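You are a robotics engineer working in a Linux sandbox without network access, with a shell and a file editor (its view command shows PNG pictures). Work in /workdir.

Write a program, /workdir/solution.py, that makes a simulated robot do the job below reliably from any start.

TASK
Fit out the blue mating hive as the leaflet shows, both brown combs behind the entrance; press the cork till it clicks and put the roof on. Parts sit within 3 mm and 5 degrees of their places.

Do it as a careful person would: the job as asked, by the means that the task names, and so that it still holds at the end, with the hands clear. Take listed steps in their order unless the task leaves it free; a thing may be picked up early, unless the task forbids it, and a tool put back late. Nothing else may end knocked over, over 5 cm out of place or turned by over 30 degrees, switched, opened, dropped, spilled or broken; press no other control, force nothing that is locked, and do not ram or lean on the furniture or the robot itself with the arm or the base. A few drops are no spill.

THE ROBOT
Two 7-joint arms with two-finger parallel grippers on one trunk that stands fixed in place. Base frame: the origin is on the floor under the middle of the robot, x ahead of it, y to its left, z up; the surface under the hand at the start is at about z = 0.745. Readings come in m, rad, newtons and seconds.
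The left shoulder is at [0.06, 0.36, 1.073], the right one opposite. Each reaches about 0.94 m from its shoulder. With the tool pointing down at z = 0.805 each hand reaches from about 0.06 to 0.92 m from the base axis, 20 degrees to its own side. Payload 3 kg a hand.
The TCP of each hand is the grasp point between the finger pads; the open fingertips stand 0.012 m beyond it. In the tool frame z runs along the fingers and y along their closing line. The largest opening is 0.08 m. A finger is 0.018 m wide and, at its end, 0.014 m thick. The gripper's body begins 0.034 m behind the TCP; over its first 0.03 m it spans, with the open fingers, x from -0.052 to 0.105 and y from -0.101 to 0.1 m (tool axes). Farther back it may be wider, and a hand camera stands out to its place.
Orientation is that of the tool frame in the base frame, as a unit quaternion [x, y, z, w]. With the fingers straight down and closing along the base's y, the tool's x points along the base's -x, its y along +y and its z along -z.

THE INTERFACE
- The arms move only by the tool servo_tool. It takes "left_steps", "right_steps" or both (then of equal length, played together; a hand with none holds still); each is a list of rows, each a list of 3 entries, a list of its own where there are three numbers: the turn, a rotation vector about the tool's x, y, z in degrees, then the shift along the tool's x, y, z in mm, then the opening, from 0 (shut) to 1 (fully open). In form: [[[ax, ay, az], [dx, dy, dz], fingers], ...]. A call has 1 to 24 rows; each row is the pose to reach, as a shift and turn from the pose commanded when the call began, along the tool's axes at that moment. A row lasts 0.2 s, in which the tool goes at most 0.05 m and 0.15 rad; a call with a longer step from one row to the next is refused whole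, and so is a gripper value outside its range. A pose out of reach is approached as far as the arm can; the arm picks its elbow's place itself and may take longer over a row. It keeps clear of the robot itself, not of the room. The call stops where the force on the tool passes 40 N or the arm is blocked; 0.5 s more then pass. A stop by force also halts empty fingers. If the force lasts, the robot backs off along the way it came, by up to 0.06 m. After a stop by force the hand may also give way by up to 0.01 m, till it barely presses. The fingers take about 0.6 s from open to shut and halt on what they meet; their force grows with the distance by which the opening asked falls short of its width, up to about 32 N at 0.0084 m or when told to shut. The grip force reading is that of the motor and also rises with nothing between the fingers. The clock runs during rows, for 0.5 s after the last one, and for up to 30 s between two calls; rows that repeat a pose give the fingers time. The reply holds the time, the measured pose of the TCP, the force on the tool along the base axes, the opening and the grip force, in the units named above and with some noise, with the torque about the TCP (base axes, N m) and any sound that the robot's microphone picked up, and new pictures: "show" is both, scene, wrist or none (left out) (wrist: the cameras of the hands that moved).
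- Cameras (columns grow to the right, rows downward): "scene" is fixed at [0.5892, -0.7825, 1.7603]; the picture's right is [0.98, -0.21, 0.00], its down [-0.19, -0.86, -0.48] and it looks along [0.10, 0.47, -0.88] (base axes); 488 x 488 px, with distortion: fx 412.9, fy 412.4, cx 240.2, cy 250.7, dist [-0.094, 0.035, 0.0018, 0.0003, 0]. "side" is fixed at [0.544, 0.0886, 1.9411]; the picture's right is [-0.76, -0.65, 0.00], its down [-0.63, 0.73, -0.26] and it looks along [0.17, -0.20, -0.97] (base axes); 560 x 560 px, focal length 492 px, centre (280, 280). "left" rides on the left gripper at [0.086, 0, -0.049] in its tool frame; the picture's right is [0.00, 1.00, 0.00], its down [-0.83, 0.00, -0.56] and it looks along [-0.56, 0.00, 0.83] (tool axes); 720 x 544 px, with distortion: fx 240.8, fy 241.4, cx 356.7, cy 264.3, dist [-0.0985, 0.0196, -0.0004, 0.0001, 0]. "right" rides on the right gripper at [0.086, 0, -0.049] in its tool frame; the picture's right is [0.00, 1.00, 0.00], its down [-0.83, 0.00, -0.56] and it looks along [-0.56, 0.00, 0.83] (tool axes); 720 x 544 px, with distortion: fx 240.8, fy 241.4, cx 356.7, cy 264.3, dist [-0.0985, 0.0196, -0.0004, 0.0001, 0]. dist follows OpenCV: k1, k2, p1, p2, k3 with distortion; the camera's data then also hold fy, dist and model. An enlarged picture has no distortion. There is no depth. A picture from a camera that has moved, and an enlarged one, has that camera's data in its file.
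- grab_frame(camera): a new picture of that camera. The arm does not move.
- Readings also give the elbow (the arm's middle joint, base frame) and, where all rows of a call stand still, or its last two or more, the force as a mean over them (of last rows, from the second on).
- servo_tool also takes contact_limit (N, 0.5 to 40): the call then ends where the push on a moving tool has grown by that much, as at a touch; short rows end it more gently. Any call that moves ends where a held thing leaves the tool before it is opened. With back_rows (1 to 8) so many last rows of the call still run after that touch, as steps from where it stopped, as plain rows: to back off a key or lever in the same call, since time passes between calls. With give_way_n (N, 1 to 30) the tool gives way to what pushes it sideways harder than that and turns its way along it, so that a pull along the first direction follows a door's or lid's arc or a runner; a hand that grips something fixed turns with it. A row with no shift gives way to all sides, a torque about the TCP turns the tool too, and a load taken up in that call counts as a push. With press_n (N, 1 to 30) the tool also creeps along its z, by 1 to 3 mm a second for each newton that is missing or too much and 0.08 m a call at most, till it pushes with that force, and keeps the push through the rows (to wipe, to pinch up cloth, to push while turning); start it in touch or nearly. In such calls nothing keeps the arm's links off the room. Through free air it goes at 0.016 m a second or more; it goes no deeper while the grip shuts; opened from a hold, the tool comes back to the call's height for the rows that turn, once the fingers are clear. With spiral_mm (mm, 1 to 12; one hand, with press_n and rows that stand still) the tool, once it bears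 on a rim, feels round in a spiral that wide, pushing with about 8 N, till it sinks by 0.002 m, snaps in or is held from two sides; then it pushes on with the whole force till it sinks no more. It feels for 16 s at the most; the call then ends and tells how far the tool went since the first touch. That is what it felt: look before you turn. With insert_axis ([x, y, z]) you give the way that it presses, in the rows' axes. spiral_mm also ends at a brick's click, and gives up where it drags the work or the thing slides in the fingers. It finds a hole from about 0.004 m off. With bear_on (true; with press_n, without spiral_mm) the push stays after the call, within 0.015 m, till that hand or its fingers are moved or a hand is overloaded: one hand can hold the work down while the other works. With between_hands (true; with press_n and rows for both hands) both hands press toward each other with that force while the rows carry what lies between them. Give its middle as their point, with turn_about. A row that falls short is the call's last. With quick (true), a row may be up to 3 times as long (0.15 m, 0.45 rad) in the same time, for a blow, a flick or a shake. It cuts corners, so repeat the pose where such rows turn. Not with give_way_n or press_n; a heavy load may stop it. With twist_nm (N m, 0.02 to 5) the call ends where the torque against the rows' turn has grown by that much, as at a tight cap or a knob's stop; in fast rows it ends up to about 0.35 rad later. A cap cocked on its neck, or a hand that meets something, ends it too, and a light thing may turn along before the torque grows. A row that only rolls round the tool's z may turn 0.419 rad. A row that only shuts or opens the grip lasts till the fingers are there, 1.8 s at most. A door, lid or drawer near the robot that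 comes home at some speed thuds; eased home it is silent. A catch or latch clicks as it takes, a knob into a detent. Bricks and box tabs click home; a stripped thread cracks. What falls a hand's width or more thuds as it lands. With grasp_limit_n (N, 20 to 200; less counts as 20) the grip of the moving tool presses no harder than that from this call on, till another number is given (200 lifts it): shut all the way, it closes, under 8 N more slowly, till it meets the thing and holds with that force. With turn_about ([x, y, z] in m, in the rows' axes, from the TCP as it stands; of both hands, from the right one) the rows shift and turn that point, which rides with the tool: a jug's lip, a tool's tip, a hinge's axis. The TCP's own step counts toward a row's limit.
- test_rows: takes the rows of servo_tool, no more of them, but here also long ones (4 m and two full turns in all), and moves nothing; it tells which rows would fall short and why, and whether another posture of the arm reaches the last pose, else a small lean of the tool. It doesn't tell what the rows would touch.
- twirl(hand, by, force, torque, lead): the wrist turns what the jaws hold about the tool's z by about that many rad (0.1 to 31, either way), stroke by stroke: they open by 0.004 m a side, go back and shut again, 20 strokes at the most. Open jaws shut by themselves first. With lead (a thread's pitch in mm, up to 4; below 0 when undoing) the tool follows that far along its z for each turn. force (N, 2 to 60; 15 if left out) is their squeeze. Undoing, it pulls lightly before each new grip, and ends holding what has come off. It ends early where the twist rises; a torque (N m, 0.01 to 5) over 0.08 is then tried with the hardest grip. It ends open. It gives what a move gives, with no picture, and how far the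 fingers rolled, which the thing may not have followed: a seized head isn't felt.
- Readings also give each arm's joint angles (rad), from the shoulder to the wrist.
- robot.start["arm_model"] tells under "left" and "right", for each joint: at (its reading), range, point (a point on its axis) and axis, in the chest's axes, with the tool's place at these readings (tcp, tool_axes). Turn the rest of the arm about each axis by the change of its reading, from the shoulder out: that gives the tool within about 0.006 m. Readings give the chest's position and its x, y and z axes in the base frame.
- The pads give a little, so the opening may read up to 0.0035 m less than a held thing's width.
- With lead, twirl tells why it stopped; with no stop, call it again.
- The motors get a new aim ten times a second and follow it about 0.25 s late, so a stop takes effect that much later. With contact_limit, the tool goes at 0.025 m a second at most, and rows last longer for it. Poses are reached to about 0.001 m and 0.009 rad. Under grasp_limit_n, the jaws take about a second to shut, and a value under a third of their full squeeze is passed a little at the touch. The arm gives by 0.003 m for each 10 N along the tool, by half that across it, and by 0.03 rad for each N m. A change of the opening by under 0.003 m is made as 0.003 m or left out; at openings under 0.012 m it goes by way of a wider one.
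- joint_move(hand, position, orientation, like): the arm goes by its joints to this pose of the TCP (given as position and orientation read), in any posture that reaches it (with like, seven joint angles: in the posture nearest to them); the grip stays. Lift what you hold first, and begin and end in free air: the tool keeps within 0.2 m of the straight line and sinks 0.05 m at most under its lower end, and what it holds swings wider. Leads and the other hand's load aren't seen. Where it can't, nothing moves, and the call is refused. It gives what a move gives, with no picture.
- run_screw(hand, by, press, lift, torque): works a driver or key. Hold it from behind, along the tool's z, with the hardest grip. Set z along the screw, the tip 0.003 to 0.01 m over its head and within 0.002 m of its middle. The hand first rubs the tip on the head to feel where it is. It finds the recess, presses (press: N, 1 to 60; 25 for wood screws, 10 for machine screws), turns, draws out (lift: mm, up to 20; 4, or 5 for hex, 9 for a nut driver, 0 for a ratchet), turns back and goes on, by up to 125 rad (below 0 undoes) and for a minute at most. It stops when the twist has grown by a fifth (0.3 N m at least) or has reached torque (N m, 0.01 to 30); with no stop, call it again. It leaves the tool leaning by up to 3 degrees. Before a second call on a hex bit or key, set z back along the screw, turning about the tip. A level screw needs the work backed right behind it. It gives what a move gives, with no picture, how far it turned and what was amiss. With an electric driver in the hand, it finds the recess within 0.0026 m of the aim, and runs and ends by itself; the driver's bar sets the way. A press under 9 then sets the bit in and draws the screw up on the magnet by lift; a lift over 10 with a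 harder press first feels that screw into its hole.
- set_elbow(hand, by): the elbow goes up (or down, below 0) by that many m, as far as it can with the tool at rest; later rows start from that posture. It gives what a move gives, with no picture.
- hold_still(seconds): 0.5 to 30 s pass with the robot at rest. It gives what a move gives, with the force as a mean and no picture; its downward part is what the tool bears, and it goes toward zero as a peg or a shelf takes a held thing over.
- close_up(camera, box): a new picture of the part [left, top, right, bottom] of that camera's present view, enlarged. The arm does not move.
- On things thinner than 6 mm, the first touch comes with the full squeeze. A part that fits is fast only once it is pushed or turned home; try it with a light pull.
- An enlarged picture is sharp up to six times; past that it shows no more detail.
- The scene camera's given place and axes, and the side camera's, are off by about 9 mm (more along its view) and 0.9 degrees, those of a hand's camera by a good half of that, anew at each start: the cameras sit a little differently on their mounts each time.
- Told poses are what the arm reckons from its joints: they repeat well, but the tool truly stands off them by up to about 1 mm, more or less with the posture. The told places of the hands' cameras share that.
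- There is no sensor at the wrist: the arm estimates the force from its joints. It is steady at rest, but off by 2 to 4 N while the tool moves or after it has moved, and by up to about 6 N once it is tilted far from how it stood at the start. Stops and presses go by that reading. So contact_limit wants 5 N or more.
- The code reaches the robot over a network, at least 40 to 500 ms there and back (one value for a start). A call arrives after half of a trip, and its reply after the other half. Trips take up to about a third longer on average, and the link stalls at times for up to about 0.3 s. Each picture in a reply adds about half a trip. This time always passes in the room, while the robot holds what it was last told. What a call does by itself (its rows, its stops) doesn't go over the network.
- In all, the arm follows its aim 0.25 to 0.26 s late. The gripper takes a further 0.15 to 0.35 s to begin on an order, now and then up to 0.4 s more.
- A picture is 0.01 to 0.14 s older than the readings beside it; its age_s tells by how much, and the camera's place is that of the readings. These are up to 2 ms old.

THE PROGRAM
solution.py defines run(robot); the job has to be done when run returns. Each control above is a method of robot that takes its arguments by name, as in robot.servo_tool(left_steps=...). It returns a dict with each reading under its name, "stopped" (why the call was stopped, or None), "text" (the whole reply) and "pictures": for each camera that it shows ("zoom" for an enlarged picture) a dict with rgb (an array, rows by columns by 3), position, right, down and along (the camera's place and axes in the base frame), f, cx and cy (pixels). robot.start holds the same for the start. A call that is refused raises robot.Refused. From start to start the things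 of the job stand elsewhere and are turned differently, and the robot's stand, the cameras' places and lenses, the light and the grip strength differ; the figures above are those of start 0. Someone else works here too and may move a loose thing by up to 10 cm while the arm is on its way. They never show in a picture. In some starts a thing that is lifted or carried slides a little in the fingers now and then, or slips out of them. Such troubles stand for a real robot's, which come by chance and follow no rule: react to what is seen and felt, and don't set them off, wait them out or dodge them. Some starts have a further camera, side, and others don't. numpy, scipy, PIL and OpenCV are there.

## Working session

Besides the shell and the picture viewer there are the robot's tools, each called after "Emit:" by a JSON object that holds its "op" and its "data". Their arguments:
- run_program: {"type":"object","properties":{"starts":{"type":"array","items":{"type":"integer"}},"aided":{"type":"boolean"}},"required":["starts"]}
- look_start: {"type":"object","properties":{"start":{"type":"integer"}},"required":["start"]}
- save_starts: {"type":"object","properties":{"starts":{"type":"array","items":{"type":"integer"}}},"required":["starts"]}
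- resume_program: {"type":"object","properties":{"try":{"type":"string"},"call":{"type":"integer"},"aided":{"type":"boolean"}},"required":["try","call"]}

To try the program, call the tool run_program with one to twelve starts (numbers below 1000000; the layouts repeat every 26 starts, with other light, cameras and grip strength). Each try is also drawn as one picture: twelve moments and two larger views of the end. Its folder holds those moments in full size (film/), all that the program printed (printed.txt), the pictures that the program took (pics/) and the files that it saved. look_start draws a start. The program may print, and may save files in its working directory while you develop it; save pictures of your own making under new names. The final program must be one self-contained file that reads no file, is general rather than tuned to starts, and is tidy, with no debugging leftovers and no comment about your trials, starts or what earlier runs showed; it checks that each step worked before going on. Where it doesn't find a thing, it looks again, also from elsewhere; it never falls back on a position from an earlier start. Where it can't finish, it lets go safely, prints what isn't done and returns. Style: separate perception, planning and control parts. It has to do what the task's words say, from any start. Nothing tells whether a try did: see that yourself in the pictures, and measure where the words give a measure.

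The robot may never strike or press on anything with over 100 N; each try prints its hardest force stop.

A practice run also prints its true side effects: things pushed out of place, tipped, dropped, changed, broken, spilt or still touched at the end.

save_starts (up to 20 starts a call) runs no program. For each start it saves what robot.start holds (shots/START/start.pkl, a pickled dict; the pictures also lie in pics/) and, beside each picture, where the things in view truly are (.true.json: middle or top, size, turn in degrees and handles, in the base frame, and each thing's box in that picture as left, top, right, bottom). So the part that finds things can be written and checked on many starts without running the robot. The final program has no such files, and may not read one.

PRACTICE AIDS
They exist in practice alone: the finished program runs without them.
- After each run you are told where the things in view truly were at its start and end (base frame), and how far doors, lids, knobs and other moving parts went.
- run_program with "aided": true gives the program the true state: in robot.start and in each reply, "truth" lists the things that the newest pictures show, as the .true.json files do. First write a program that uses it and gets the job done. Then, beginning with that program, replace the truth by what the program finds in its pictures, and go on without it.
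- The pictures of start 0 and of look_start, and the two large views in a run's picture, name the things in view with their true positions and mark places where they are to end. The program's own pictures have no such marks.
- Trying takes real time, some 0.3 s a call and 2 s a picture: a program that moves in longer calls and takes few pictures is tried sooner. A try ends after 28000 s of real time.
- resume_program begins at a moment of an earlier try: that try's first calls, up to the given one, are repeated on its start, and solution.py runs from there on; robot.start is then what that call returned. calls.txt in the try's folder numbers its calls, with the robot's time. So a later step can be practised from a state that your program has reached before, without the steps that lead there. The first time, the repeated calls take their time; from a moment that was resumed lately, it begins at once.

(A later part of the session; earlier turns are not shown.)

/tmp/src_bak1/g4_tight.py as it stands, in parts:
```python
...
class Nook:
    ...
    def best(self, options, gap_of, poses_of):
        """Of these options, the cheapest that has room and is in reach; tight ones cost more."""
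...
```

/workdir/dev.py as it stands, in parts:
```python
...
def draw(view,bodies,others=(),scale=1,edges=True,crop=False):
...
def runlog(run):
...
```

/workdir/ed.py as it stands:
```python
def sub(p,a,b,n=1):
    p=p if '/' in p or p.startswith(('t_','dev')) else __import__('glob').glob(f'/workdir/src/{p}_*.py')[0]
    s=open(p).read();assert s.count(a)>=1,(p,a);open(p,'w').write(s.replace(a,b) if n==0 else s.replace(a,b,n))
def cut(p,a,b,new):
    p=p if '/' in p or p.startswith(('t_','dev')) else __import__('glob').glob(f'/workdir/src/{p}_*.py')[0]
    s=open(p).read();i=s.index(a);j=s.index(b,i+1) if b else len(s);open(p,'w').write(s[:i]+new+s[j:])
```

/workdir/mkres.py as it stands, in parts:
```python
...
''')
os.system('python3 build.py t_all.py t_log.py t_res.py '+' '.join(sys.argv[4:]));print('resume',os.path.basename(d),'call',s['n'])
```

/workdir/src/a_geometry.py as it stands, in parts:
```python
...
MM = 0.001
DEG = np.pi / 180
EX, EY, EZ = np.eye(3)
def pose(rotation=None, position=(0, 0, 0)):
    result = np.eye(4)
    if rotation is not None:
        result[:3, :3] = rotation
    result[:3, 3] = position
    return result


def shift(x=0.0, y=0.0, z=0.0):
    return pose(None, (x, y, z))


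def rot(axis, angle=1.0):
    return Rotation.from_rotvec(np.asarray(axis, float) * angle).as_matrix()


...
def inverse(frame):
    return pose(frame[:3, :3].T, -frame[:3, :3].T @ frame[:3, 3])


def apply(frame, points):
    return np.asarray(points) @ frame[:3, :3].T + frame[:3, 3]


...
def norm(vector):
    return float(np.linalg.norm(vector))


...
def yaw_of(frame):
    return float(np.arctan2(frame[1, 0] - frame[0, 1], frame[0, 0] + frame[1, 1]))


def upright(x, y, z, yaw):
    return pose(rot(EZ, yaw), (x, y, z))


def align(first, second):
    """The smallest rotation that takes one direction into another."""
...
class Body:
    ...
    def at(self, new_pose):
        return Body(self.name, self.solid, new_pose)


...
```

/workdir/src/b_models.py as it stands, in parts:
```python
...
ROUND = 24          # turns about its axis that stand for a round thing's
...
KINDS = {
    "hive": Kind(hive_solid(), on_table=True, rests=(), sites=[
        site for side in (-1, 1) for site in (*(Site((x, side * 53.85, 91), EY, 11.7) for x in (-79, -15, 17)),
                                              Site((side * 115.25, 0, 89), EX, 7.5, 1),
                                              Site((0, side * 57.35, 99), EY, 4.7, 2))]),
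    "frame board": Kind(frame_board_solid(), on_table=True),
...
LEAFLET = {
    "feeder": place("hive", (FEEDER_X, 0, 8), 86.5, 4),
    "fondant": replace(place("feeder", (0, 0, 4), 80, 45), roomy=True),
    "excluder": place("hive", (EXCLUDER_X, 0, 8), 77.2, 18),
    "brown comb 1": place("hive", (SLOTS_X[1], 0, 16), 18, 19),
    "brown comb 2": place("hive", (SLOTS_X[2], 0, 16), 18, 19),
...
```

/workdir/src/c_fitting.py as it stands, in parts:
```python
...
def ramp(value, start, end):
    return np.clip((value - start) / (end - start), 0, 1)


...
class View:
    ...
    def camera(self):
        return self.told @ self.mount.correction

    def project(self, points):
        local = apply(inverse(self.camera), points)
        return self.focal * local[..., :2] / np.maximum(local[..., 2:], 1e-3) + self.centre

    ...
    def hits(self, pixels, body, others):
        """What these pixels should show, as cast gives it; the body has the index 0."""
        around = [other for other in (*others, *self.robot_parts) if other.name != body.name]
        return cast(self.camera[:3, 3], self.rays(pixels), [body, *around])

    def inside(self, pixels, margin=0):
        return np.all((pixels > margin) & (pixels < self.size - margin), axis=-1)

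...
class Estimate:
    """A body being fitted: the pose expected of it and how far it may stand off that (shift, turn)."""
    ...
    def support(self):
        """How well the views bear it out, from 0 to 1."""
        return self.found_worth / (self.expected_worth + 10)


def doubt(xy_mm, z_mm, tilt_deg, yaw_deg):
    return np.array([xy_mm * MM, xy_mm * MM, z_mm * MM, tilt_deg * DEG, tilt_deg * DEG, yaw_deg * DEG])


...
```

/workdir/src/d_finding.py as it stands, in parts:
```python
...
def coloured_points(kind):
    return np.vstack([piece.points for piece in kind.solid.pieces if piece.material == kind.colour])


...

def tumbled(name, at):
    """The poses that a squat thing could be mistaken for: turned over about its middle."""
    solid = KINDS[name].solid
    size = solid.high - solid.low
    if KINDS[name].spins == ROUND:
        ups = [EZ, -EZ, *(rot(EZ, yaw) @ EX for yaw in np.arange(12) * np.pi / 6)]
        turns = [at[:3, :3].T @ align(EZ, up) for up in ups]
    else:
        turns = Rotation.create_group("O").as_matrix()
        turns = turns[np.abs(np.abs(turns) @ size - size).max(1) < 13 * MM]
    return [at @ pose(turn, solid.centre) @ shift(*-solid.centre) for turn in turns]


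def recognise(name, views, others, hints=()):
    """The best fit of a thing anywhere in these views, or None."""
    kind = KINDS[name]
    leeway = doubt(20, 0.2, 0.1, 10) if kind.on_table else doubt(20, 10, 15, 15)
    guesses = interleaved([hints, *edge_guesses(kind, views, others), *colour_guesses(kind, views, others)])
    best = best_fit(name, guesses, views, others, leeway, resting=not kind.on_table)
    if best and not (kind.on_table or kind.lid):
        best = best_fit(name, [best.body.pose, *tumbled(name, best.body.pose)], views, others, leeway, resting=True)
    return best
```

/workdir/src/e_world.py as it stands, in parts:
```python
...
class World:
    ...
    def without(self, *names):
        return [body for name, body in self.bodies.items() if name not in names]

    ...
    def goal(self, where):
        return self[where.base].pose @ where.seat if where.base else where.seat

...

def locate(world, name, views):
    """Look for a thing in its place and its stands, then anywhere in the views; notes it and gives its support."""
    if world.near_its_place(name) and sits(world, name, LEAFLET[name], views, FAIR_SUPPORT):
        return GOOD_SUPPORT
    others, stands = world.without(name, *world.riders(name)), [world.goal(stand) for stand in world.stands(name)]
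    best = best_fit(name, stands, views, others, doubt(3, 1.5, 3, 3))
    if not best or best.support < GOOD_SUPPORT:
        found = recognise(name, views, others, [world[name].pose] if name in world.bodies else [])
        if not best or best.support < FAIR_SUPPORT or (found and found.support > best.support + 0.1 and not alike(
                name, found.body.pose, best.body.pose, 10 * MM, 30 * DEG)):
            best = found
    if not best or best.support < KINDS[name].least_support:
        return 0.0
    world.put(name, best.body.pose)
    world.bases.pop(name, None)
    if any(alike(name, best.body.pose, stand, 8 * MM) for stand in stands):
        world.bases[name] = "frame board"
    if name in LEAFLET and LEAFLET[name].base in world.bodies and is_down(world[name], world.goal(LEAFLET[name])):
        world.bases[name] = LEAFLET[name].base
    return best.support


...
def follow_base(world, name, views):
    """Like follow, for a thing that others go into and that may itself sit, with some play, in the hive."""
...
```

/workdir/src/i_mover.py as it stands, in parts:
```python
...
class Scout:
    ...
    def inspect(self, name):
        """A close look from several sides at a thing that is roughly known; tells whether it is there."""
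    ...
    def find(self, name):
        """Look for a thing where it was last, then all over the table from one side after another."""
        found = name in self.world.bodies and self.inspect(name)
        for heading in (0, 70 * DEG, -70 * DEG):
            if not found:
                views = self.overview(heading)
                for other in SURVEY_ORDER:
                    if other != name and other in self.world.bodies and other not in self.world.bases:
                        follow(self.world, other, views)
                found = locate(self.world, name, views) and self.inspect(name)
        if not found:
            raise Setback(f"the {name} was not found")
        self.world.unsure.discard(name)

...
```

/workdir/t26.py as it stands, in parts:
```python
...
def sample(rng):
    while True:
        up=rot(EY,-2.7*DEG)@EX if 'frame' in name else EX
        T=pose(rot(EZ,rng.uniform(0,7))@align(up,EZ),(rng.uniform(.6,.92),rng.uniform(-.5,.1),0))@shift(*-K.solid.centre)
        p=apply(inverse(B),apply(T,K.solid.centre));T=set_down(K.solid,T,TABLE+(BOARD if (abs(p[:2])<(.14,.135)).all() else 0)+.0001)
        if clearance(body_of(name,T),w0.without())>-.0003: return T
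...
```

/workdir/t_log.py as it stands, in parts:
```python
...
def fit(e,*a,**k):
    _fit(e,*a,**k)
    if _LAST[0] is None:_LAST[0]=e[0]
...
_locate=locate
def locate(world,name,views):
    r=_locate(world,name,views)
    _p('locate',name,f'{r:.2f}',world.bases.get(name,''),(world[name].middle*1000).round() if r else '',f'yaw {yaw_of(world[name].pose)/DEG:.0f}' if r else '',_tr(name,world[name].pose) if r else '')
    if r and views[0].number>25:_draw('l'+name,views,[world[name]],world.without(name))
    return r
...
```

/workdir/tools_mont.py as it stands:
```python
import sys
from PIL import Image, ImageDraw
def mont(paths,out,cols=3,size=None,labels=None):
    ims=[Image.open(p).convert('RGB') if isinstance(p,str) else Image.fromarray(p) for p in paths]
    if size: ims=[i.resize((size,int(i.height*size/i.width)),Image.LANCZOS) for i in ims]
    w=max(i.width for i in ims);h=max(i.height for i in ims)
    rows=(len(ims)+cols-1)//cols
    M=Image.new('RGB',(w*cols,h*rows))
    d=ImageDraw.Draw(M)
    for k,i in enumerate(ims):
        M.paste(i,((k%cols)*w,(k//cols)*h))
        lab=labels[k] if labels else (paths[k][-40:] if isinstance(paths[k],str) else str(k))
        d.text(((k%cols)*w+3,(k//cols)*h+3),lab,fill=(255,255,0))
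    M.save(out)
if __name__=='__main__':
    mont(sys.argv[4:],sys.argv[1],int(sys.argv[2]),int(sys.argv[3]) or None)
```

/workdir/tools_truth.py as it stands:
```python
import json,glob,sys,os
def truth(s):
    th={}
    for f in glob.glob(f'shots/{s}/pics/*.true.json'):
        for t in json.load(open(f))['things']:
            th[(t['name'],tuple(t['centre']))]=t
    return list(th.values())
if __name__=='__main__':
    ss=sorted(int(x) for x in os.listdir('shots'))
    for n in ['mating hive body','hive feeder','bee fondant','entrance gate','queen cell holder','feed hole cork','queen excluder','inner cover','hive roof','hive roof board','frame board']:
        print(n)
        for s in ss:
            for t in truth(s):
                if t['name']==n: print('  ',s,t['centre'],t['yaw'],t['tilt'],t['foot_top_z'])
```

View /workdir/v/m.png

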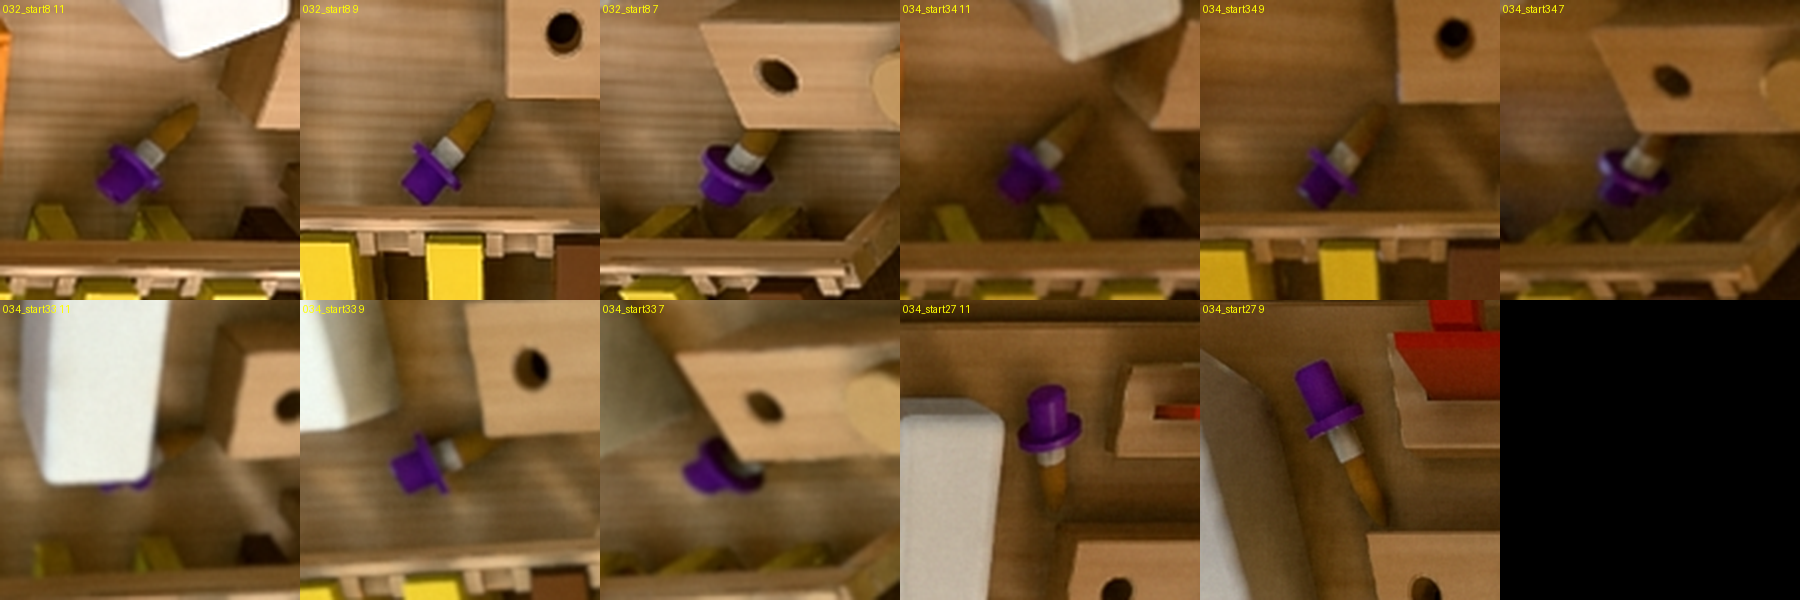

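```bash
cd /workdir; python3 - <<'E'
from ed import *
cut('d','def tumbled(','def recognise(','''def tumbled(name, at):
    """The poses that a squat thing could be mistaken for: turned over about the middle of its most telling part."""
    kind = KINDS[name]
    size, pivot = kind.solid.high - kind.solid.low, kind.solid.centre
    if kind.spins == ROUND:
        pivot = coloured_points(kind).mean(0) if kind.colour else pivot
        turns = [at[:3, :3].T @ rot(EZ, yaw) @ align(up, EZ) for up in (EZ, -EZ, *kind.rests)
                 for yaw in np.arange(12 if abs(up[2]) < 0.9 else 1) * np.pi / 6]
    else:
        turns = Rotation.create_group("O").as_matrix()
        turns = turns[np.abs(np.abs(turns) @ size - size).max(1) < 13 * MM]
    return [at @ pose(turn, pivot) @ shift(*-pivot) for turn in turns]


''')
E
export OMP_NUM_THREADS=1 OPENBLAS_NUM_THREADS=1; time python3 t33.py 'cell holder,cork,gate'
```

```text
032_start2:  gate:0.72,1mm cell holder:0.73,2mm cork:0.74,1mm 3s
032_start8:  gate:0.79,1mm cell holder:tint 0.69 cell holder:0.84,1mm cork:0.80,1mm 4s
033_start1:  gate:0.79,1mm cell holder:0.79,2mm cork:0.70,1mm 2s
033_start3:  gate:0.78,1mm cell holder:0.83,4mm cork:0.72,1mm 4s
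033_start4:  gate:0.74,2mm cell holder:0.79,2mm cork:0.74,1mm 3s
033_start6:  gate:0.70,1mm cell holder:tint 0.56 cell holder:0.78,2mm cork:0.71,1mm 4s
034_start26:  gate:0.76,1mm cell holder:0.79,3mm cork:0.76,2mm 4s
034_start27:  gate:tint 0.69 gate:0.77,2mm cell holder:tint 0.52 cell holder:0.65,1mm cork:0.64,1mm 2s
034_start28:  gate:0.74,1mm cell holder:tint 0.65 cell holder:0.77,2mm cork:0.66,1mm 4s
034_start29:  gate:0.77,1mm cell holder:0.80,4mm cork:0.71,0mm 4s
034_start30:  gate:0.73,2mm cell holder:0.79,3mm cork:0.70,2mm 3s
034_start31:  gate:0.70,4mm cell holder:0.81,2mm cork:0.68,1mm 2s
034_start33:  gate:0.73,2mm cell holder:tint 0.54 cell holder:0.64,7mm cork:0.73,1mm 2s
034_start32:  gate:0.73,1mm cell holder:tint 0.65 cell holder:0.80,2mm cork:0.72,1mm 4s
034_start34:  gate:0.67,1mm cell holder:tint 0.50 cell holder:0.60,3mm cork:0.66,2mm 5s
034_start37:  gate:0.69,0mm cell holder:0.63,3mm cork:0.78,0mm 5s
034_start38:  gate:0.77,1mm cell holder:0.86,2mm cork:0.73,1mm 1s
real	0m34.738s
user	1m5.494s
sys	0m2.401s
```

```bash
cd /workdir; python3 - <<'E'
from ed import *
sub('e','''def locate(world, name, views):
    """Look for a thing in its place and its stands, then anywhere in the views; notes it and gives its support."""''','''def locate(world, name, views, strictness=1.0):
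    """Look for a thing in its place and its stands, then anywhere in the views; notes it and gives its support."""''')
sub('e','if not best or best.support < KINDS[name].least_support:','if not best or best.support < strictness * KINDS[name].least_support:')
sub('i','found = locate(self.world, name, views) and self.inspect(name)','found = locate(self.world, name, views, 0.6) and self.inspect(name)')
sub('t_log.py','''def locate(world,name,views):
    r=_locate(world,name,views)''','''def locate(world,name,views,*a):
    r=_locate(world,name,views,*a)''')
E
grep -l "SEAT fondant" runs/*/printed.txt | while read f; do echo $f; grep -E "SEAT fondant|share fondant|stroke fondant" $f | head -8 | cut -c1-150; done 2>&1 | tail -120
```

```text
runs/011_start12/printed.txt
[65 346s] SEAT fondant 0.18/938 off 2.5mm 0.4deg [-1.9  1.6 -0.1] [0.  0.  0.4]  true[-0.5  2.  -1.2] tilt 1/0
[69 358s] SEAT fondant 0.25/2800 off 4.7mm 3.9deg [-6.  -0.1 -2.7] [-0.   3.8  0.7]  true[ 1.1 -0.7 -4.2] tilt 4/0
runs/012_start12/printed.txt
[55 286s] SEAT fondant 0.06/159 off 1.4mm 0.5deg [-1.3 -0.3  0. ] [ 0.  -0.   0.5]  true[ 5.1  1.4 -1.2] tilt 0/0
[55 286s] share fondant 0.80
runs/018_start9/printed.txt
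[75 372s] SEAT fondant 0.38/139 off 1.8mm 0.5deg [-1.5  1.  -0. ] [-0.   0.   0.5]  true[-0.   1.1 -1.5] tilt 0/0
[75 372s] share fondant 0.89
runs/019_start8/printed.txt
[67 303s] SEAT fondant 0.03/166 off 0.5mm 1.8deg [ 0.4  0.3 -0. ] [ 0.  -0.  -0.4]  true[ 6.2 -4.3 -1.4] tilt 1/0
[67 303s] share fondant 0.75
runs/026_start0/printed.txt
[115 592s] SEAT fondant 0.24/184 off 4.7mm 0.6deg [-2.2 -4.1  0. ] [-0.   0.   0.6]  true[-1.  -0.1  0.4] tilt 0/0
[115 592s] share fondant 0.83
[115 592s] stroke fondant [-4.67  0.25 -0.  ] lean 0
[125 626s] SEAT fondant 0.60/144 off 0.1mm 0.5deg [-0.1 -0.  -0. ] [0.  0.  0.5]  true[ 0.2 -1.5  0.6] tilt 0/0
runs/026_start7/printed.txt
[89 376s] SEAT fondant 0.55/143 off 1.1mm 2.4deg [ 1.1  0.1 -0. ] [-0.   0.  -0.4]  true[-1.2  0.8  0.2] tilt 2/0
runs/032_start2/printed.txt
[81 365s] SEAT fondant 0.37/150 off 3.0mm 2.5deg [-1.2  2.8  0. ] [0.  0.  0.5]  true[-2.   1.7 -0.2] tilt 2/0
[81 365s] share fondant 0.57
[81 365s] stroke fondant [ 0.83 -2.87  0.  ] lean 10
[90 385s] SEAT fondant 0.37/141 off 2.0mm 1.4deg [-2.   0.1  0. ] [-0.  -0.   0.1]  true[0.6 1.1 0.1] tilt 1/0
[90 385s] share fondant 0.64
[90 385s] stroke fondant [-1.98  0.3  -0.  ] lean 10
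[99 403s] SEAT fondant 0.27/139 off 0.6mm 1.4deg [0.1 0.6 0. ] [0.  0.  0.1]  true[0.4 1.6 0.1] tilt 1/0
[99 403s] share fondant 0.63
runs/032_start8/printed.txt
[82 350s] SEAT fondant 0.07/160 off 2.1mm 2.6deg [ 2.1 -0.2  0. ] [-0.   0.   0.9]  true[ 6.5  1.3 -0.6] tilt 2/0
[82 350s] share fondant 0.87
[82 350s] stroke fondant [-0.34 -2.05  0.  ] lean 0
[92 373s] SEAT fondant 0.06/145 off 3.5mm 1.5deg [ 0.6 -3.4  0. ] [0.  0.  0.6]  true[ 2.  -0.8 -0.2] tilt 1/0
[92 373s] share fondant 0.89
[92 373s] stroke fondant [3.44 0.37 0.  ] lean 0
[101 391s] SEAT fondant 0.14/144 off 3.4mm 1.6deg [ 0.2 -3.4  0. ] [-0.   0.   0.7]  true[-0.6 -1.3 -0.3] tilt 1/0
[101 391s] share fondant 0.93
runs/033_start1/printed.txt
[68 402s] SEAT fondant 0.48/160 off 3.3mm 2.3deg [ 2.1  2.5 -0. ] [0.  0.  2.3]  true[ 0.2  0.1 -0.6] tilt 0/0
[68 402s] share fondant 0.97
[68 403s] stroke fondant [2.66 1.9  0.  ] lean 0
[77 425s] SEAT fondant 0.37/151 off 0.8mm 2.2deg [0.3 0.7 0. ] [ 0.  -0.   2.2]  true[-0.1 -0.6 -0.4] tilt 0/0
[77 425s] share fondant 0.95
runs/033_start3/printed.txt
[68 443s] SEAT fondant 0.40/148 off 1.3mm 0.4deg [-0.6  1.2 -0. ] [-0.   0.   0.4]  true[ 0.1  0.9 -0.2] tilt 0/0
[68 443s] share fondant 0.94
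runs/033_start4/printed.txt
[227 1249s] stroke fondant [-86.7  -49.82   0.  ] lean 0
[287 1502s] SEAT fondant 0.19/100 off 1.6mm 3.4deg [-0.1  1.6  0. ] [-0.  -0.  -0.4]  true[ 3.8  0.9 -0.7] tilt 2/180
[287 1502s] share fondant 0.37
[291 1514s] SEAT fondant 0.08/478 off 2.4mm 3.4deg [-0.4  2.4  0. ] [-0.  -0.  -0.5]  true[ 3.7  0.3 -0.7] tilt 2/180
[291 1514s] share fondant 0.37
[295 1526s] SEAT fondant 0.08/368 off 4.6mm 2.0deg [-3.9  2.4  0. ] [ 0.  -0.  -0.3]  true[ 7.1 -0.1 -1. ] tilt 1/180
[295 1526s] share fondant 0.37
[300 1547s] SEAT fondant 0.07/753 off 3.3mm 2.0deg [ 1.2  3.1 -0. ] [-0.   0.  -0.1]  true[ 1.7  1.  -0.9] tilt 1/180
runs/033_start6/printed.txt
[171 861s] SEAT fondant 0.38/136 off 3.0mm 1.2deg [ 1.  -2.9 -0. ] [ 0.  -0.   1.2]  true[ 0.5 -0.1 -0.2] tilt 0/0
[171 861s] share fondant 0.68
[171 862s] stroke fondant [-0.17  3.03 -0.  ] lean 30
[180 890s] SEAT fondant 0.75/124 off 1.0mm 1.6deg [ 0.4 -1.   0. ] [-0.  -0.   1.6]  true[ 0.3 -1.  -0. ] tilt 0/0
```

```bash
cd /workdir; cat > t38.py <<'E'
from dev import *
CASES=[('012_start12',55),('018_start9',75),('019_start8',67),('026_start0',115),('026_start0',125),('026_start7',89),('032_start2',81),('032_start2',90),('032_start2',99),('032_start8',82),('032_start8',92),('032_start8',101),('033_start1',68),('033_start1',77),('033_start3',68),('033_start4',287),('033_start4',289),('033_start4',291),('033_start6',171),('033_start6',180)]
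def cases():
    f='/tmp/fond.pkl';out=[]
    for run in dict.fromkeys(r for r,_ in CASES):
        try: V,ms=runlog(run)
        except Exception as e: print(run,e);continue
        for r,n in CASES:
            if r==run and n in V: out.append((run,n,V[n]))
    return out
if __name__=='__main__':
  ims=[];lab=[]
  for run,n,v in cases():
    w=v.world;px=v.project(w['feeder'].corners);lo=np.maximum(px.min(0)-10,0).astype(int);hi=(px.max(0)+10).astype(int)
    im=v.rgb[lo[1]:hi[1],lo[0]:hi[0]];s=max(im.shape[:2]);im=np.pad(im,((0,s-im.shape[0]),(0,s-im.shape[1]),(0,0)))
    ims.append(im);lab.append(f'{run} {n}')
  mont(ims,'v/m.png',5,360,lab)
E
python3 t38.py
```

```text
(no output)
```

View /workdir/v/m.png

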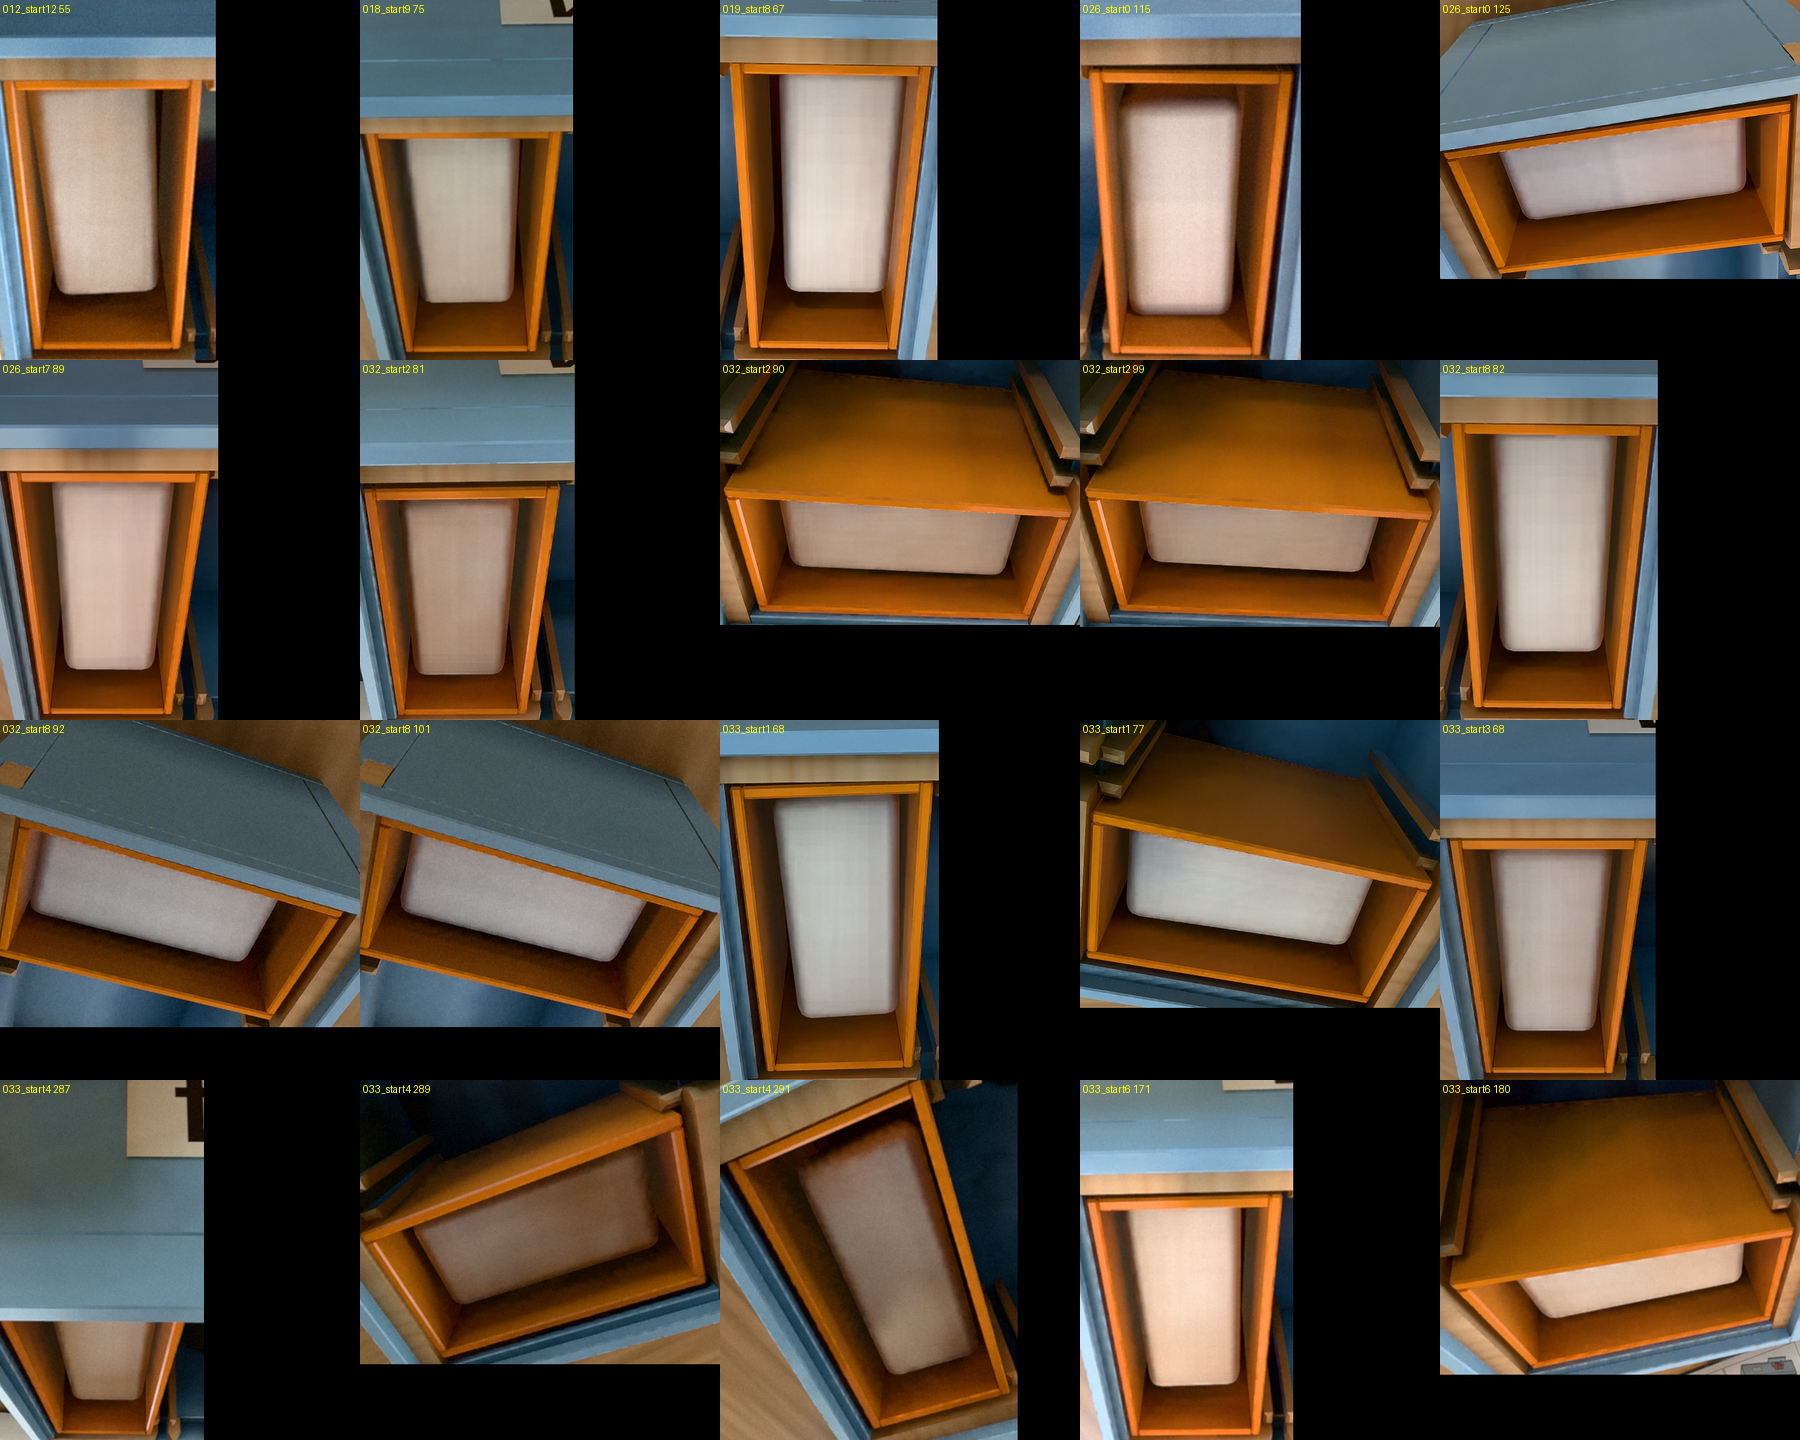

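```bash
cd /workdir; cat > t39.py <<'E'
from t38 import *
def fit_pale(world,name,where,views,depth=3.7,inset=0.7,thr=(.3,.6)):
    seat,solid,others=world.goal(where),KINDS[name].solid,world.without(name)
    grid=np.array(list(itertools.product(np.arange(-22,22.1,.5),np.arange(-43.5,43.6,.5),[solid.high[2]/MM-depth])))*MM
    points=apply(seat,grid);votes,seen=np.zeros(len(grid)),np.zeros(len(grid));levels=[]
    for view in views:
        pixels=view.project(points)
        length=view.hits(pixels,world[where.base],others)[0]
        shown=view.inside(pixels)&(length>np.linalg.norm(points-view.camera[:3,3],axis=1)+1*MM)
        rgb=view.sample(view.smooth,pixels)[shown];pale=rgb.min(1);ref=np.percentile(pale,70)
        levels.append((int(ref),round(float(np.median((pale/rgb.max(1))[pale>=ref])),2)))
        votes[shown]+=ramp(pale/ref,*thr);seen[shown]+=1
    def cover(p):
        local=np.abs((grid[:,:2]-p[:2]*MM)@rot(EZ,p[2]*DEG)[:2,:2])-(solid.high[:2]-(5+inset)*MM)
        return ramp(np.linalg.norm(np.maximum(local,0),axis=1),6*MM,4*MM)
    r=least_squares(lambda p:np.r_[(cover(p)*seen-votes)[seen>0],p*.3],np.zeros(3),diff_step=None)
    c=cover(r.x)*seen;iou=np.minimum(c,votes).sum()/np.maximum(c,votes).sum()
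    return seat@upright(*r.x[:2]*MM,0,r.x[2]*DEG),iou,levels,(votes,seen,c)
if __name__=='__main__':
  C=cases();ims=[]
  for run,n,v in C:
    w=v.world;follow_base(w,'feeder',[v])
  for kw in (dict(),dict(thr=(.15,.45)),dict(thr=(.15,.45),inset=0)):
    E=[];print(kw)
    for run,n,v in C:
        w=v.world;T,iou,lv,(vo,se,c)=fit_pale(w,'fondant',LEAFLET['fondant'],[v],**kw)
        t=v.truth['bee fondant'][0];tf=v.truth['hive feeder'][0];R=w['feeder'].pose[:3,:3]
        est=(apply(T,KINDS['fondant'].solid.centre)-w['feeder'].middle)@R/MM;tr=(np.array(t['centre'])-tf['centre'])@R/MM
        dy=(yaw_of(T)/DEG-t['yaw']+90)%180-90;E.append([*(est-tr)[:2],dy])
        if not kw: print(run,n,f'iou {iou:.2f}',lv,'est',est[:2].round(1),'true',tr[:2].round(1),f'dyaw {dy:.1f}');ims.append((np.dstack([vo,se*.3,c]).reshape(89,-1,3)*255).clip(0,255).astype(np.uint8))
    print(np.sqrt(np.mean(np.square(E),0)),np.abs(E).max(0))
  mont(ims,'v/m.png',5,350)
E
python3 t39.py
```

```text
{}
012_start12 55 iou 0.95 [(161, 0.82)] est [-2.4  3.9] true [-2.2  3.9] dyaw -1.0
018_start9 75 iou 0.94 [(150, 0.85)] est [-1.5  0.6] true [-1.2  1.9] dyaw 0.2
019_start8 67 iou 0.97 [(191, 0.9)] est [-3.5 -5.8] true [-4.8 -4.2] dyaw 0.3
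026_start0 115 iou 0.92 [(192, 0.85)] est [1.8 6. ] true [3.  4.2] dyaw -0.4
026_start0 125 iou 0.98 [(165, 0.93)] est [ 0.8 -0.1] true [-0.  0.] dyaw -0.3
026_start7 89 iou 0.96 [(163, 0.8)] est [ 0.8 -1.3] true [0.9 0.4] dyaw -0.1
032_start2 81 iou 0.94 [(123, 0.74)] est [-0.3 -5. ] true [-0.6 -3.1] dyaw 0.4
032_start2 90 iou 0.98 [(129, 0.75)] est [-3.5 -0.4] true [-1.  -0.1] dyaw 0.5
032_start2 99 iou 0.97 [(125, 0.75)] est [-1.4  0.1] true [0.9 1.1] dyaw 0.7
032_start8 82 iou 0.95 [(177, 0.9)] est [-1.  -5.8] true [-0.8 -4. ] dyaw 0.3
032_start8 92 iou 0.98 [(150, 0.97)] est [ 1.4 -5.9] true [ 0.2 -4. ] dyaw -0.1
032_start8 101 iou 0.98 [(153, 0.97)] est [ 1.  -2.9] true [-0.9 -1.1] dyaw 0.1
033_start1 68 iou 0.95 [(172, 0.98)] est [2.1 1.2] true [2.5 2.6] dyaw -0.3
033_start1 77 iou 0.98 [(177, 0.96)] est [-0.6  0.3] true [0. 0.] dyaw 0.0
033_start3 68 iou 0.94 [(157, 0.89)] est [ 0.7 -2.9] true [ 1.5 -1.3] dyaw 0.6
033_start4 287 iou 0.94 [(95, 0.7)] est [ 1.7 -3. ] true [1.8 1.4] dyaw -0.5
033_start4 289 iou 0.86 [(63, 0.65)] est [0.3 4. ] true [1.8 1.4] dyaw 0.0
033_start4 291 iou 0.89 [(93, 0.74)] est [1.4 1.2] true [1.8 1.4] dyaw -1.1
033_start6 171 iou 0.94 [(178, 0.78)] est [ 0.9 -1.5] true [ 1.  -3.9] dyaw -0.7
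033_start6 180 iou 0.97 [(166, 0.76)] est [ 2.7 -0.9] true [ 0.3 -1. ] dyaw -0.3
[1.23  1.742 0.497] [2.505 4.358 1.067]
{'thr': (0.15, 0.45)}
[1.339 1.805 0.49 ] [2.816 4.992 1.11 ]
{'thr': (0.15, 0.45), 'inset': 0}
[0.987 1.859 0.503] [2.057 4.381 1.123]
```

```bash
cd /workdir; cat > t40.py <<'E'
from t39 import *
C=cases()
for run,n,v in C: follow_base(v.world,'feeder',[v])
for thr in ((.3,.6),(.15,.45)):
 for depth in (0,1,2,3.7,6):
  for inset in (-.7,0,.7):
    E=[]
    for run,n,v in C:
        w=v.world;T,iou,lv,_=fit_pale(w,'fondant',LEAFLET['fondant'],[v],depth,inset,thr)
        t=v.truth['bee fondant'][0];tf=v.truth['hive feeder'][0];R=w['feeder'].pose[:3,:3]
        est=(apply(T,KINDS['fondant'].solid.centre)-w['feeder'].middle)@R/MM;tr=(np.array(t['centre'])-tf['centre'])@R/MM
        E.append([*(est-tr)[:2],iou])
    E=np.array(E);print(thr,depth,inset,np.sqrt(np.mean(np.square(E[:,:2]),0)).round(2),np.abs(E[:,:2]).max(0).round(1),E[:,2].mean().round(3),E[:,2].min().round(2))
E
python3 t40.py
```

```text
(0.3, 0.6) 0 -0.7 [2.46 3.53] [4.3 6. ] 0.867 0.75
(0.3, 0.6) 0 0 [1.94 2.97] [3.5 5.2] 0.894 0.79
(0.3, 0.6) 0 0.7 [1.42 2.43] [2.7 4.4] 0.922 0.84
(0.3, 0.6) 1 -0.7 [1.83 2.82] [3.1 5.2] 0.869 0.73
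(0.3, 0.6) 1 0 [1.31 2.27] [2.4 4.5] 0.897 0.78
(0.3, 0.6) 1 0.7 [0.94 1.81] [2.2 3.7] 0.93 0.86
(0.3, 0.6) 2 -0.7 [1.46 2.19] [3.3 4.6] 0.884 0.77
(0.3, 0.6) 2 0 [0.97 1.71] [1.9 3.8] 0.904 0.79
(0.3, 0.6) 2 0.7 [0.7  1.41] [1.7 3. ] 0.937 0.87
(0.3, 0.6) 3.7 -0.7 [1.05 1.77] [2.4 3.5] 0.898 0.79
(0.3, 0.6) 3.7 0 [0.99 1.61] [1.8 3.6] 0.92 0.81
(0.3, 0.6) 3.7 0.7 [1.23 1.74] [2.5 4.4] 0.949 0.86
(0.3, 0.6) 6 -0.7 [1.72 2.4 ] [3.9 5.9] 0.917 0.82
(0.3, 0.6) 6 0 [2.16 2.76] [5.7 5.7] 0.94 0.87
(0.3, 0.6) 6 0.7 [3.05 2.8 ] [9.1 6.9] 0.963 0.89
(0.15, 0.45) 0 -0.7 [2.19 3.28] [3.7 5.8] 0.901 0.79
(0.15, 0.45) 0 0 [1.66 2.76] [3. 5.] 0.923 0.84
(0.15, 0.45) 0 0.7 [1.21 2.27] [2.2 4.2] 0.95 0.89
(0.15, 0.45) 1 -0.7 [1.62 2.61] [3.1 5.1] 0.908 0.81
(0.15, 0.45) 1 0 [1.14 2.14] [2.3 4.3] 0.93 0.85
(0.15, 0.45) 1 0.7 [0.75 1.68] [1.6 3.5] 0.957 0.89
(0.15, 0.45) 2 -0.7 [1.13 2.06] [2.6 4.3] 0.915 0.82
(0.15, 0.45) 2 0 [0.74 1.67] [1.8 3.5] 0.938 0.87
(0.15, 0.45) 2 0.7 [0.62 1.36] [1.3 2.7] 0.964 0.91
(0.15, 0.45) 3.7 -0.7 [0.82 2.01] [1.7 5.1] 0.928 0.84
(0.15, 0.45) 3.7 0 [0.99 1.86] [2.1 4.4] 0.951 0.89
(0.15, 0.45) 3.7 0.7 [1.34 1.81] [2.8 5. ] 0.97 0.9
(0.15, 0.45) 6 -0.7 [1.78 2.29] [4.6 5.1] 0.944 0.87
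(0.15, 0.45) 6 0 [2.65 2.64] [8.  6.4] 0.965 0.92
(0.15, 0.45) 6 0.7 [2.89 2.94] [7.4 8.3] 0.97 0.93
```

```bash
cd /workdir; cat > t40.py <<'E'
from t39 import *
C=cases()
for run,n,v in C: follow_base(v.world,'feeder',[v])
def ev(thr,depth,inset,pr=False):
    E=[]
    for run,n,v in C:
        w=v.world;T,iou,lv,_=fit_pale(w,'fondant',LEAFLET['fondant'],[v],depth,np.array(inset),thr)
        t=v.truth['bee fondant'][0];tf=v.truth['hive feeder'][0];R=w['feeder'].pose[:3,:3]
        est=(apply(T,KINDS['fondant'].solid.centre)-w['feeder'].middle)@R/MM;tr=(np.array(t['centre'])-tf['centre'])@R/MM
        E.append([*(est-tr)[:2],iou])
        if pr: print(run,n,(est-tr)[:2].round(1),tr[:2].round(1),(apply(inverse(w['feeder'].pose),v.camera[:3,3])*1000).round(),((w['feeder'].middle-tf['centre'])@R/MM).round(1),t['tilt'],t['foot_top_z'])
    E=np.array(E);print(thr,depth,inset,np.sqrt(np.mean(np.square(E[:,:2]),0)).round(2),np.abs(E[:,:2]).max(0).round(1),E[:,2].mean().round(3),E[:,2].min().round(2))
for thr in ((.15,.45),):
 for depth in (1,1.5,2,2.5):
  for inset in ((.7,.7),(.7,1.3),(.7,2),(1.1,1.3),(1.1,2)): ev(thr,depth,inset)
ev((.15,.45),2,(.7,1.3),True)
E
python3 t40.py
```

```text
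(0.15, 0.45) 1 (0.7, 0.7) [0.75 1.68] [1.6 3.5] 0.957 0.89
(0.15, 0.45) 1 (0.7, 1.3) [0.74 1.41] [1.5 2.9] 0.962 0.9
(0.15, 0.45) 1 (0.7, 2) [0.72 1.25] [1.5 2.5] 0.959 0.91
(0.15, 0.45) 1 (1.1, 1.3) [0.55 1.39] [1.4 2.8] 0.969 0.9
(0.15, 0.45) 1 (1.1, 2) [0.55 1.25] [1.4 2.5] 0.966 0.91
(0.15, 0.45) 1.5 (0.7, 0.7) [0.55 1.47] [1.4 3.1] 0.959 0.87
(0.15, 0.45) 1.5 (0.7, 1.3) [0.54 1.29] [1.4 2.5] 0.963 0.89
(0.15, 0.45) 1.5 (0.7, 2) [0.54 1.24] [1.3 2.4] 0.958 0.9
(0.15, 0.45) 1.5 (1.1, 1.3) [0.56 1.28] [1.4 2.5] 0.97 0.9
(0.15, 0.45) 1.5 (1.1, 2) [0.57 1.24] [1.4 2.4] 0.965 0.91
(0.15, 0.45) 2 (0.7, 0.7) [0.62 1.36] [1.3 2.7] 0.964 0.91
(0.15, 0.45) 2 (0.7, 1.3) [0.62 1.29] [1.3 2.3] 0.966 0.92
(0.15, 0.45) 2 (0.7, 2) [0.62 1.34] [1.3 2.6] 0.959 0.92
(0.15, 0.45) 2 (1.1, 1.3) [0.7 1.3] [1.3 2.5] 0.97 0.91
(0.15, 0.45) 2 (1.1, 2) [0.71 1.35] [1.4 2.7] 0.963 0.92
(0.15, 0.45) 2.5 (0.7, 0.7) [0.73 1.36] [1.4 2.4] 0.966 0.89
(0.15, 0.45) 2.5 (0.7, 1.3) [0.74 1.41] [1.5 3. ] 0.965 0.9
(0.15, 0.45) 2.5 (0.7, 2) [0.76 1.54] [1.5 3.7] 0.958 0.92
(0.15, 0.45) 2.5 (1.1, 1.3) [0.92 1.42] [1.9 3. ] 0.969 0.91
(0.15, 0.45) 2.5 (1.1, 2) [0.93 1.56] [1.9 3.7] 0.961 0.92
012_start12 55 [-0.2  0.5] [-2.2  3.9] [  1.  96. 228.] [ 0.7 -0.7 -0.4] 0 [0.757, 0.823]
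018_start9 75 [-0.2 -0.3] [-1.2  1.9] [  5. 116. 205.] [ 0.4 -0.3 -0.7] 0 [0.757, 0.823]
019_start8 67 [ 1.3 -2. ] [-4.8 -4.2] [  3. -85. 231.] [-0.4  2.4 -0.6] 0 [0.757, 0.823]
026_start0 115 [-0.9 -0.1] [3.  4.2] [  2. -84. 223.] [ 0.5 -0.9  0.2] 0 [0.757, 0.823]
026_start0 125 [-0.3  0. ] [-0.  0.] [-83.  11. 185.] [ 1.4 -0.4  0.4] 0 [0.757, 0.823]
026_start7 89 [-0.  -0.7] [0.9 0.4] [ -1.  99. 206.] [ 1.2  0.1 -0. ] 0 [0.757, 0.823]
032_start2 81 [ 0.4 -0. ] [-0.6 -3.1] [ -1. 112. 206.] [ 0.4 -1.8 -0.4] 0 [0.757, 0.823]
032_start2 90 [-0.9 -0.1] [-1.  -0.1] [ 92.   2. 175.] [ 0.6 -1.3 -0.1] 0 [0.757, 0.823]
032_start2 99 [-0.7 -0.9] [0.9 1.1] [ 93.   2. 175.] [ 0.6 -1.1 -0.1] 0 [0.757, 0.823]
032_start8 82 [-0.2 -2.1] [-0.8 -4. ] [  1. -85. 230.] [-0.4  2.2 -0.8] 0 [0.757, 0.823]
032_start8 92 [ 0.1 -2.2] [ 0.2 -4. ] [-86. -29. 193.] [ 0.3  1.5 -0.4] 0 [0.757, 0.823]
032_start8 101 [ 0.9 -2.3] [-0.9 -1.1] [-85. -28. 193.] [ 0.1  1.8 -0.5] 0 [0.757, 0.823]
033_start1 68 [-0.4 -0.6] [2.5 2.6] [ -0.  81. 228.] [ 0.2  0.1 -0.8] 0 [0.757, 0.823]
033_start1 77 [0.6 0.7] [0. 0.] [ 77.  19. 188.] [-0.3 -0.1 -0.6] 0 [0.757, 0.823]
033_start3 68 [-0.9 -0.3] [ 1.5 -1.3] [  1. 105. 206.] [ 1.5 -0.8 -0.4] 0 [0.757, 0.823]
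033_start4 287 [ 0.1 -1.9] [1.8 1.4] [  9. 126. 144.] [-1.6 -1.9 -0.9] 180 [0.757, 0.823]
033_start4 289 [1.  2.3] [1.8 1.4] [ 47. -19. 190.] [-1.3 -2.7 -1.1] 180 [0.757, 0.823]
033_start4 291 [-0.   0.6] [1.8 1.4] [ 23.  47. 191.] [-1.3 -2.1 -0.8] 180 [0.757, 0.823]
033_start6 171 [-0.2  1.6] [ 1.  -3.9] [  -6. -105.  213.] [ 0.6 -1.  -0.4] 0 [0.757, 0.823]
033_start6 180 [ 0.5 -0. ] [ 0.3 -1. ] [-99.   3. 156.] [ 0.4 -0.9 -0.3] 0 [0.757, 0.823]
(0.15, 0.45) 2 (0.7, 1.3) [0.62 1.29] [1.3 2.3] 0.966 0.92
```

```bash
cd /workdir; cat > t41.py <<'E'
from t39 import *
C=cases();ims=[];lab=[]
for run,n,v in C:
    w=v.world;f0=w['feeder'].pose;follow_base(w,'feeder',[v]);th=v.truth['mating hive body'][0];tf=v.truth['hive feeder'][0];R=w['hive'].pose[:3,:3]
    e=Estimate(w['feeder'],doubt(1,.05,.05,.7));fit([e],[v],w.without('feeder'),(2.5,1.5,1,.6,.5))
    est=(w['feeder'].middle-w['hive'].middle)@R/MM-(85,12.65,0);tr=(np.array(tf['centre'])-th['centre'])@R/MM-(85,12.65,0)
    print(run,n,'feeder in hive est',est[:2].round(1),'true',tr[:2].round(1),'hive err',((w['hive'].middle-th['centre'])@R/MM).round(1),f'{e.support:.2f}')
    if (run,n) in (('032_start8',82),('032_start8',92),('033_start4',289),('033_start6',171)):
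        ims.append(draw(v,[w['feeder'],w['hive']],[],1));lab.append(f'{run} {n}')
mont(ims,'v/m.png',2,900,lab)
E
python3 t41.py
```

```text
012_start12 55 feeder in hive est [-0.4  0.7] true [ 0.7 -1.1] hive err [ 0.4 -1.1 -0.1] 0.33
018_start9 75 feeder in hive est [ 0.6 -1.1] true [ 1.3 -1.3] hive err [ 0.3  0.  -0.6] 0.53
019_start8 67 feeder in hive est [ 0.9 -1.7] true [0.4 0.7] hive err [-0.   0.  -0.4] 0.41
026_start0 115 feeder in hive est [-1.  -1.2] true [-0.7 -0.6] hive err [-0.2  1.5  0.5] 0.49
026_start0 125 feeder in hive est [-1.  -0.5] true [-0.7 -0.5] hive err [-1.1  0.5  1. ] 0.66
026_start7 89 feeder in hive est [-0.3 -0.3] true [-0.7 -0.9] hive err [-1.6 -0.6  0.4] 0.50
032_start2 81 feeder in hive est [0.9 1.8] true [1.  1.2] hive err [-0.3  1.3 -0.1] 0.72
032_start2 90 feeder in hive est [1.1 1.3] true [1.  1.2] hive err [-0.7  1.2 -0.1] 0.59
032_start2 99 feeder in hive est [1.1 1.3] true [1.  1.3] hive err [-0.7  1.1 -0.1] 0.60
032_start8 82 feeder in hive est [ 0.4 -1.7] true [0.4 0.8] hive err [ 0.3  0.4 -0.6] 0.44
032_start8 92 feeder in hive est [ 0.3 -1.9] true [0.4 0.8] hive err [-0.2  1.3  0. ] 0.51
032_start8 101 feeder in hive est [ 0.3 -2. ] true [0.4 0.9] hive err [-0.   1.  -0.2] 0.53
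033_start1 68 feeder in hive est [-0.9 -0.4] true [-1.4 -0.7] hive err [-0.6 -0.4 -0.5] 0.56
033_start1 77 feeder in hive est [-0.7 -0.2] true [-1.4 -0.7] hive err [-0.3 -0.4 -0.5] 0.51
033_start3 68 feeder in hive est [ 0.9 -0.1] true [ 0.8 -0.4] hive err [-1.6  0.5 -0.2] 0.50
033_start4 287 feeder in hive est [-0.9  0.9] true [-1.6 -1.3] hive err [ 0.9 -0.3 -0.8] 0.51
033_start4 289 feeder in hive est [-1.1  1.5] true [-1.5 -1.3] hive err [ 0.8 -0.1 -0.9] 0.41
033_start4 291 feeder in hive est [-0.9  0.9] true [-1.5 -1.5] hive err [ 0.6 -0.2 -0.7] 0.30
033_start6 171 feeder in hive est [0.4 0.8] true [0.4 1.2] hive err [ 0.5 -0.5 -0.3] 0.56
033_start6 180 feeder in hive est [0.6 0.9] true [0.3 1.3] hive err [ 0.1 -0.5 -0.2] 0.44
```

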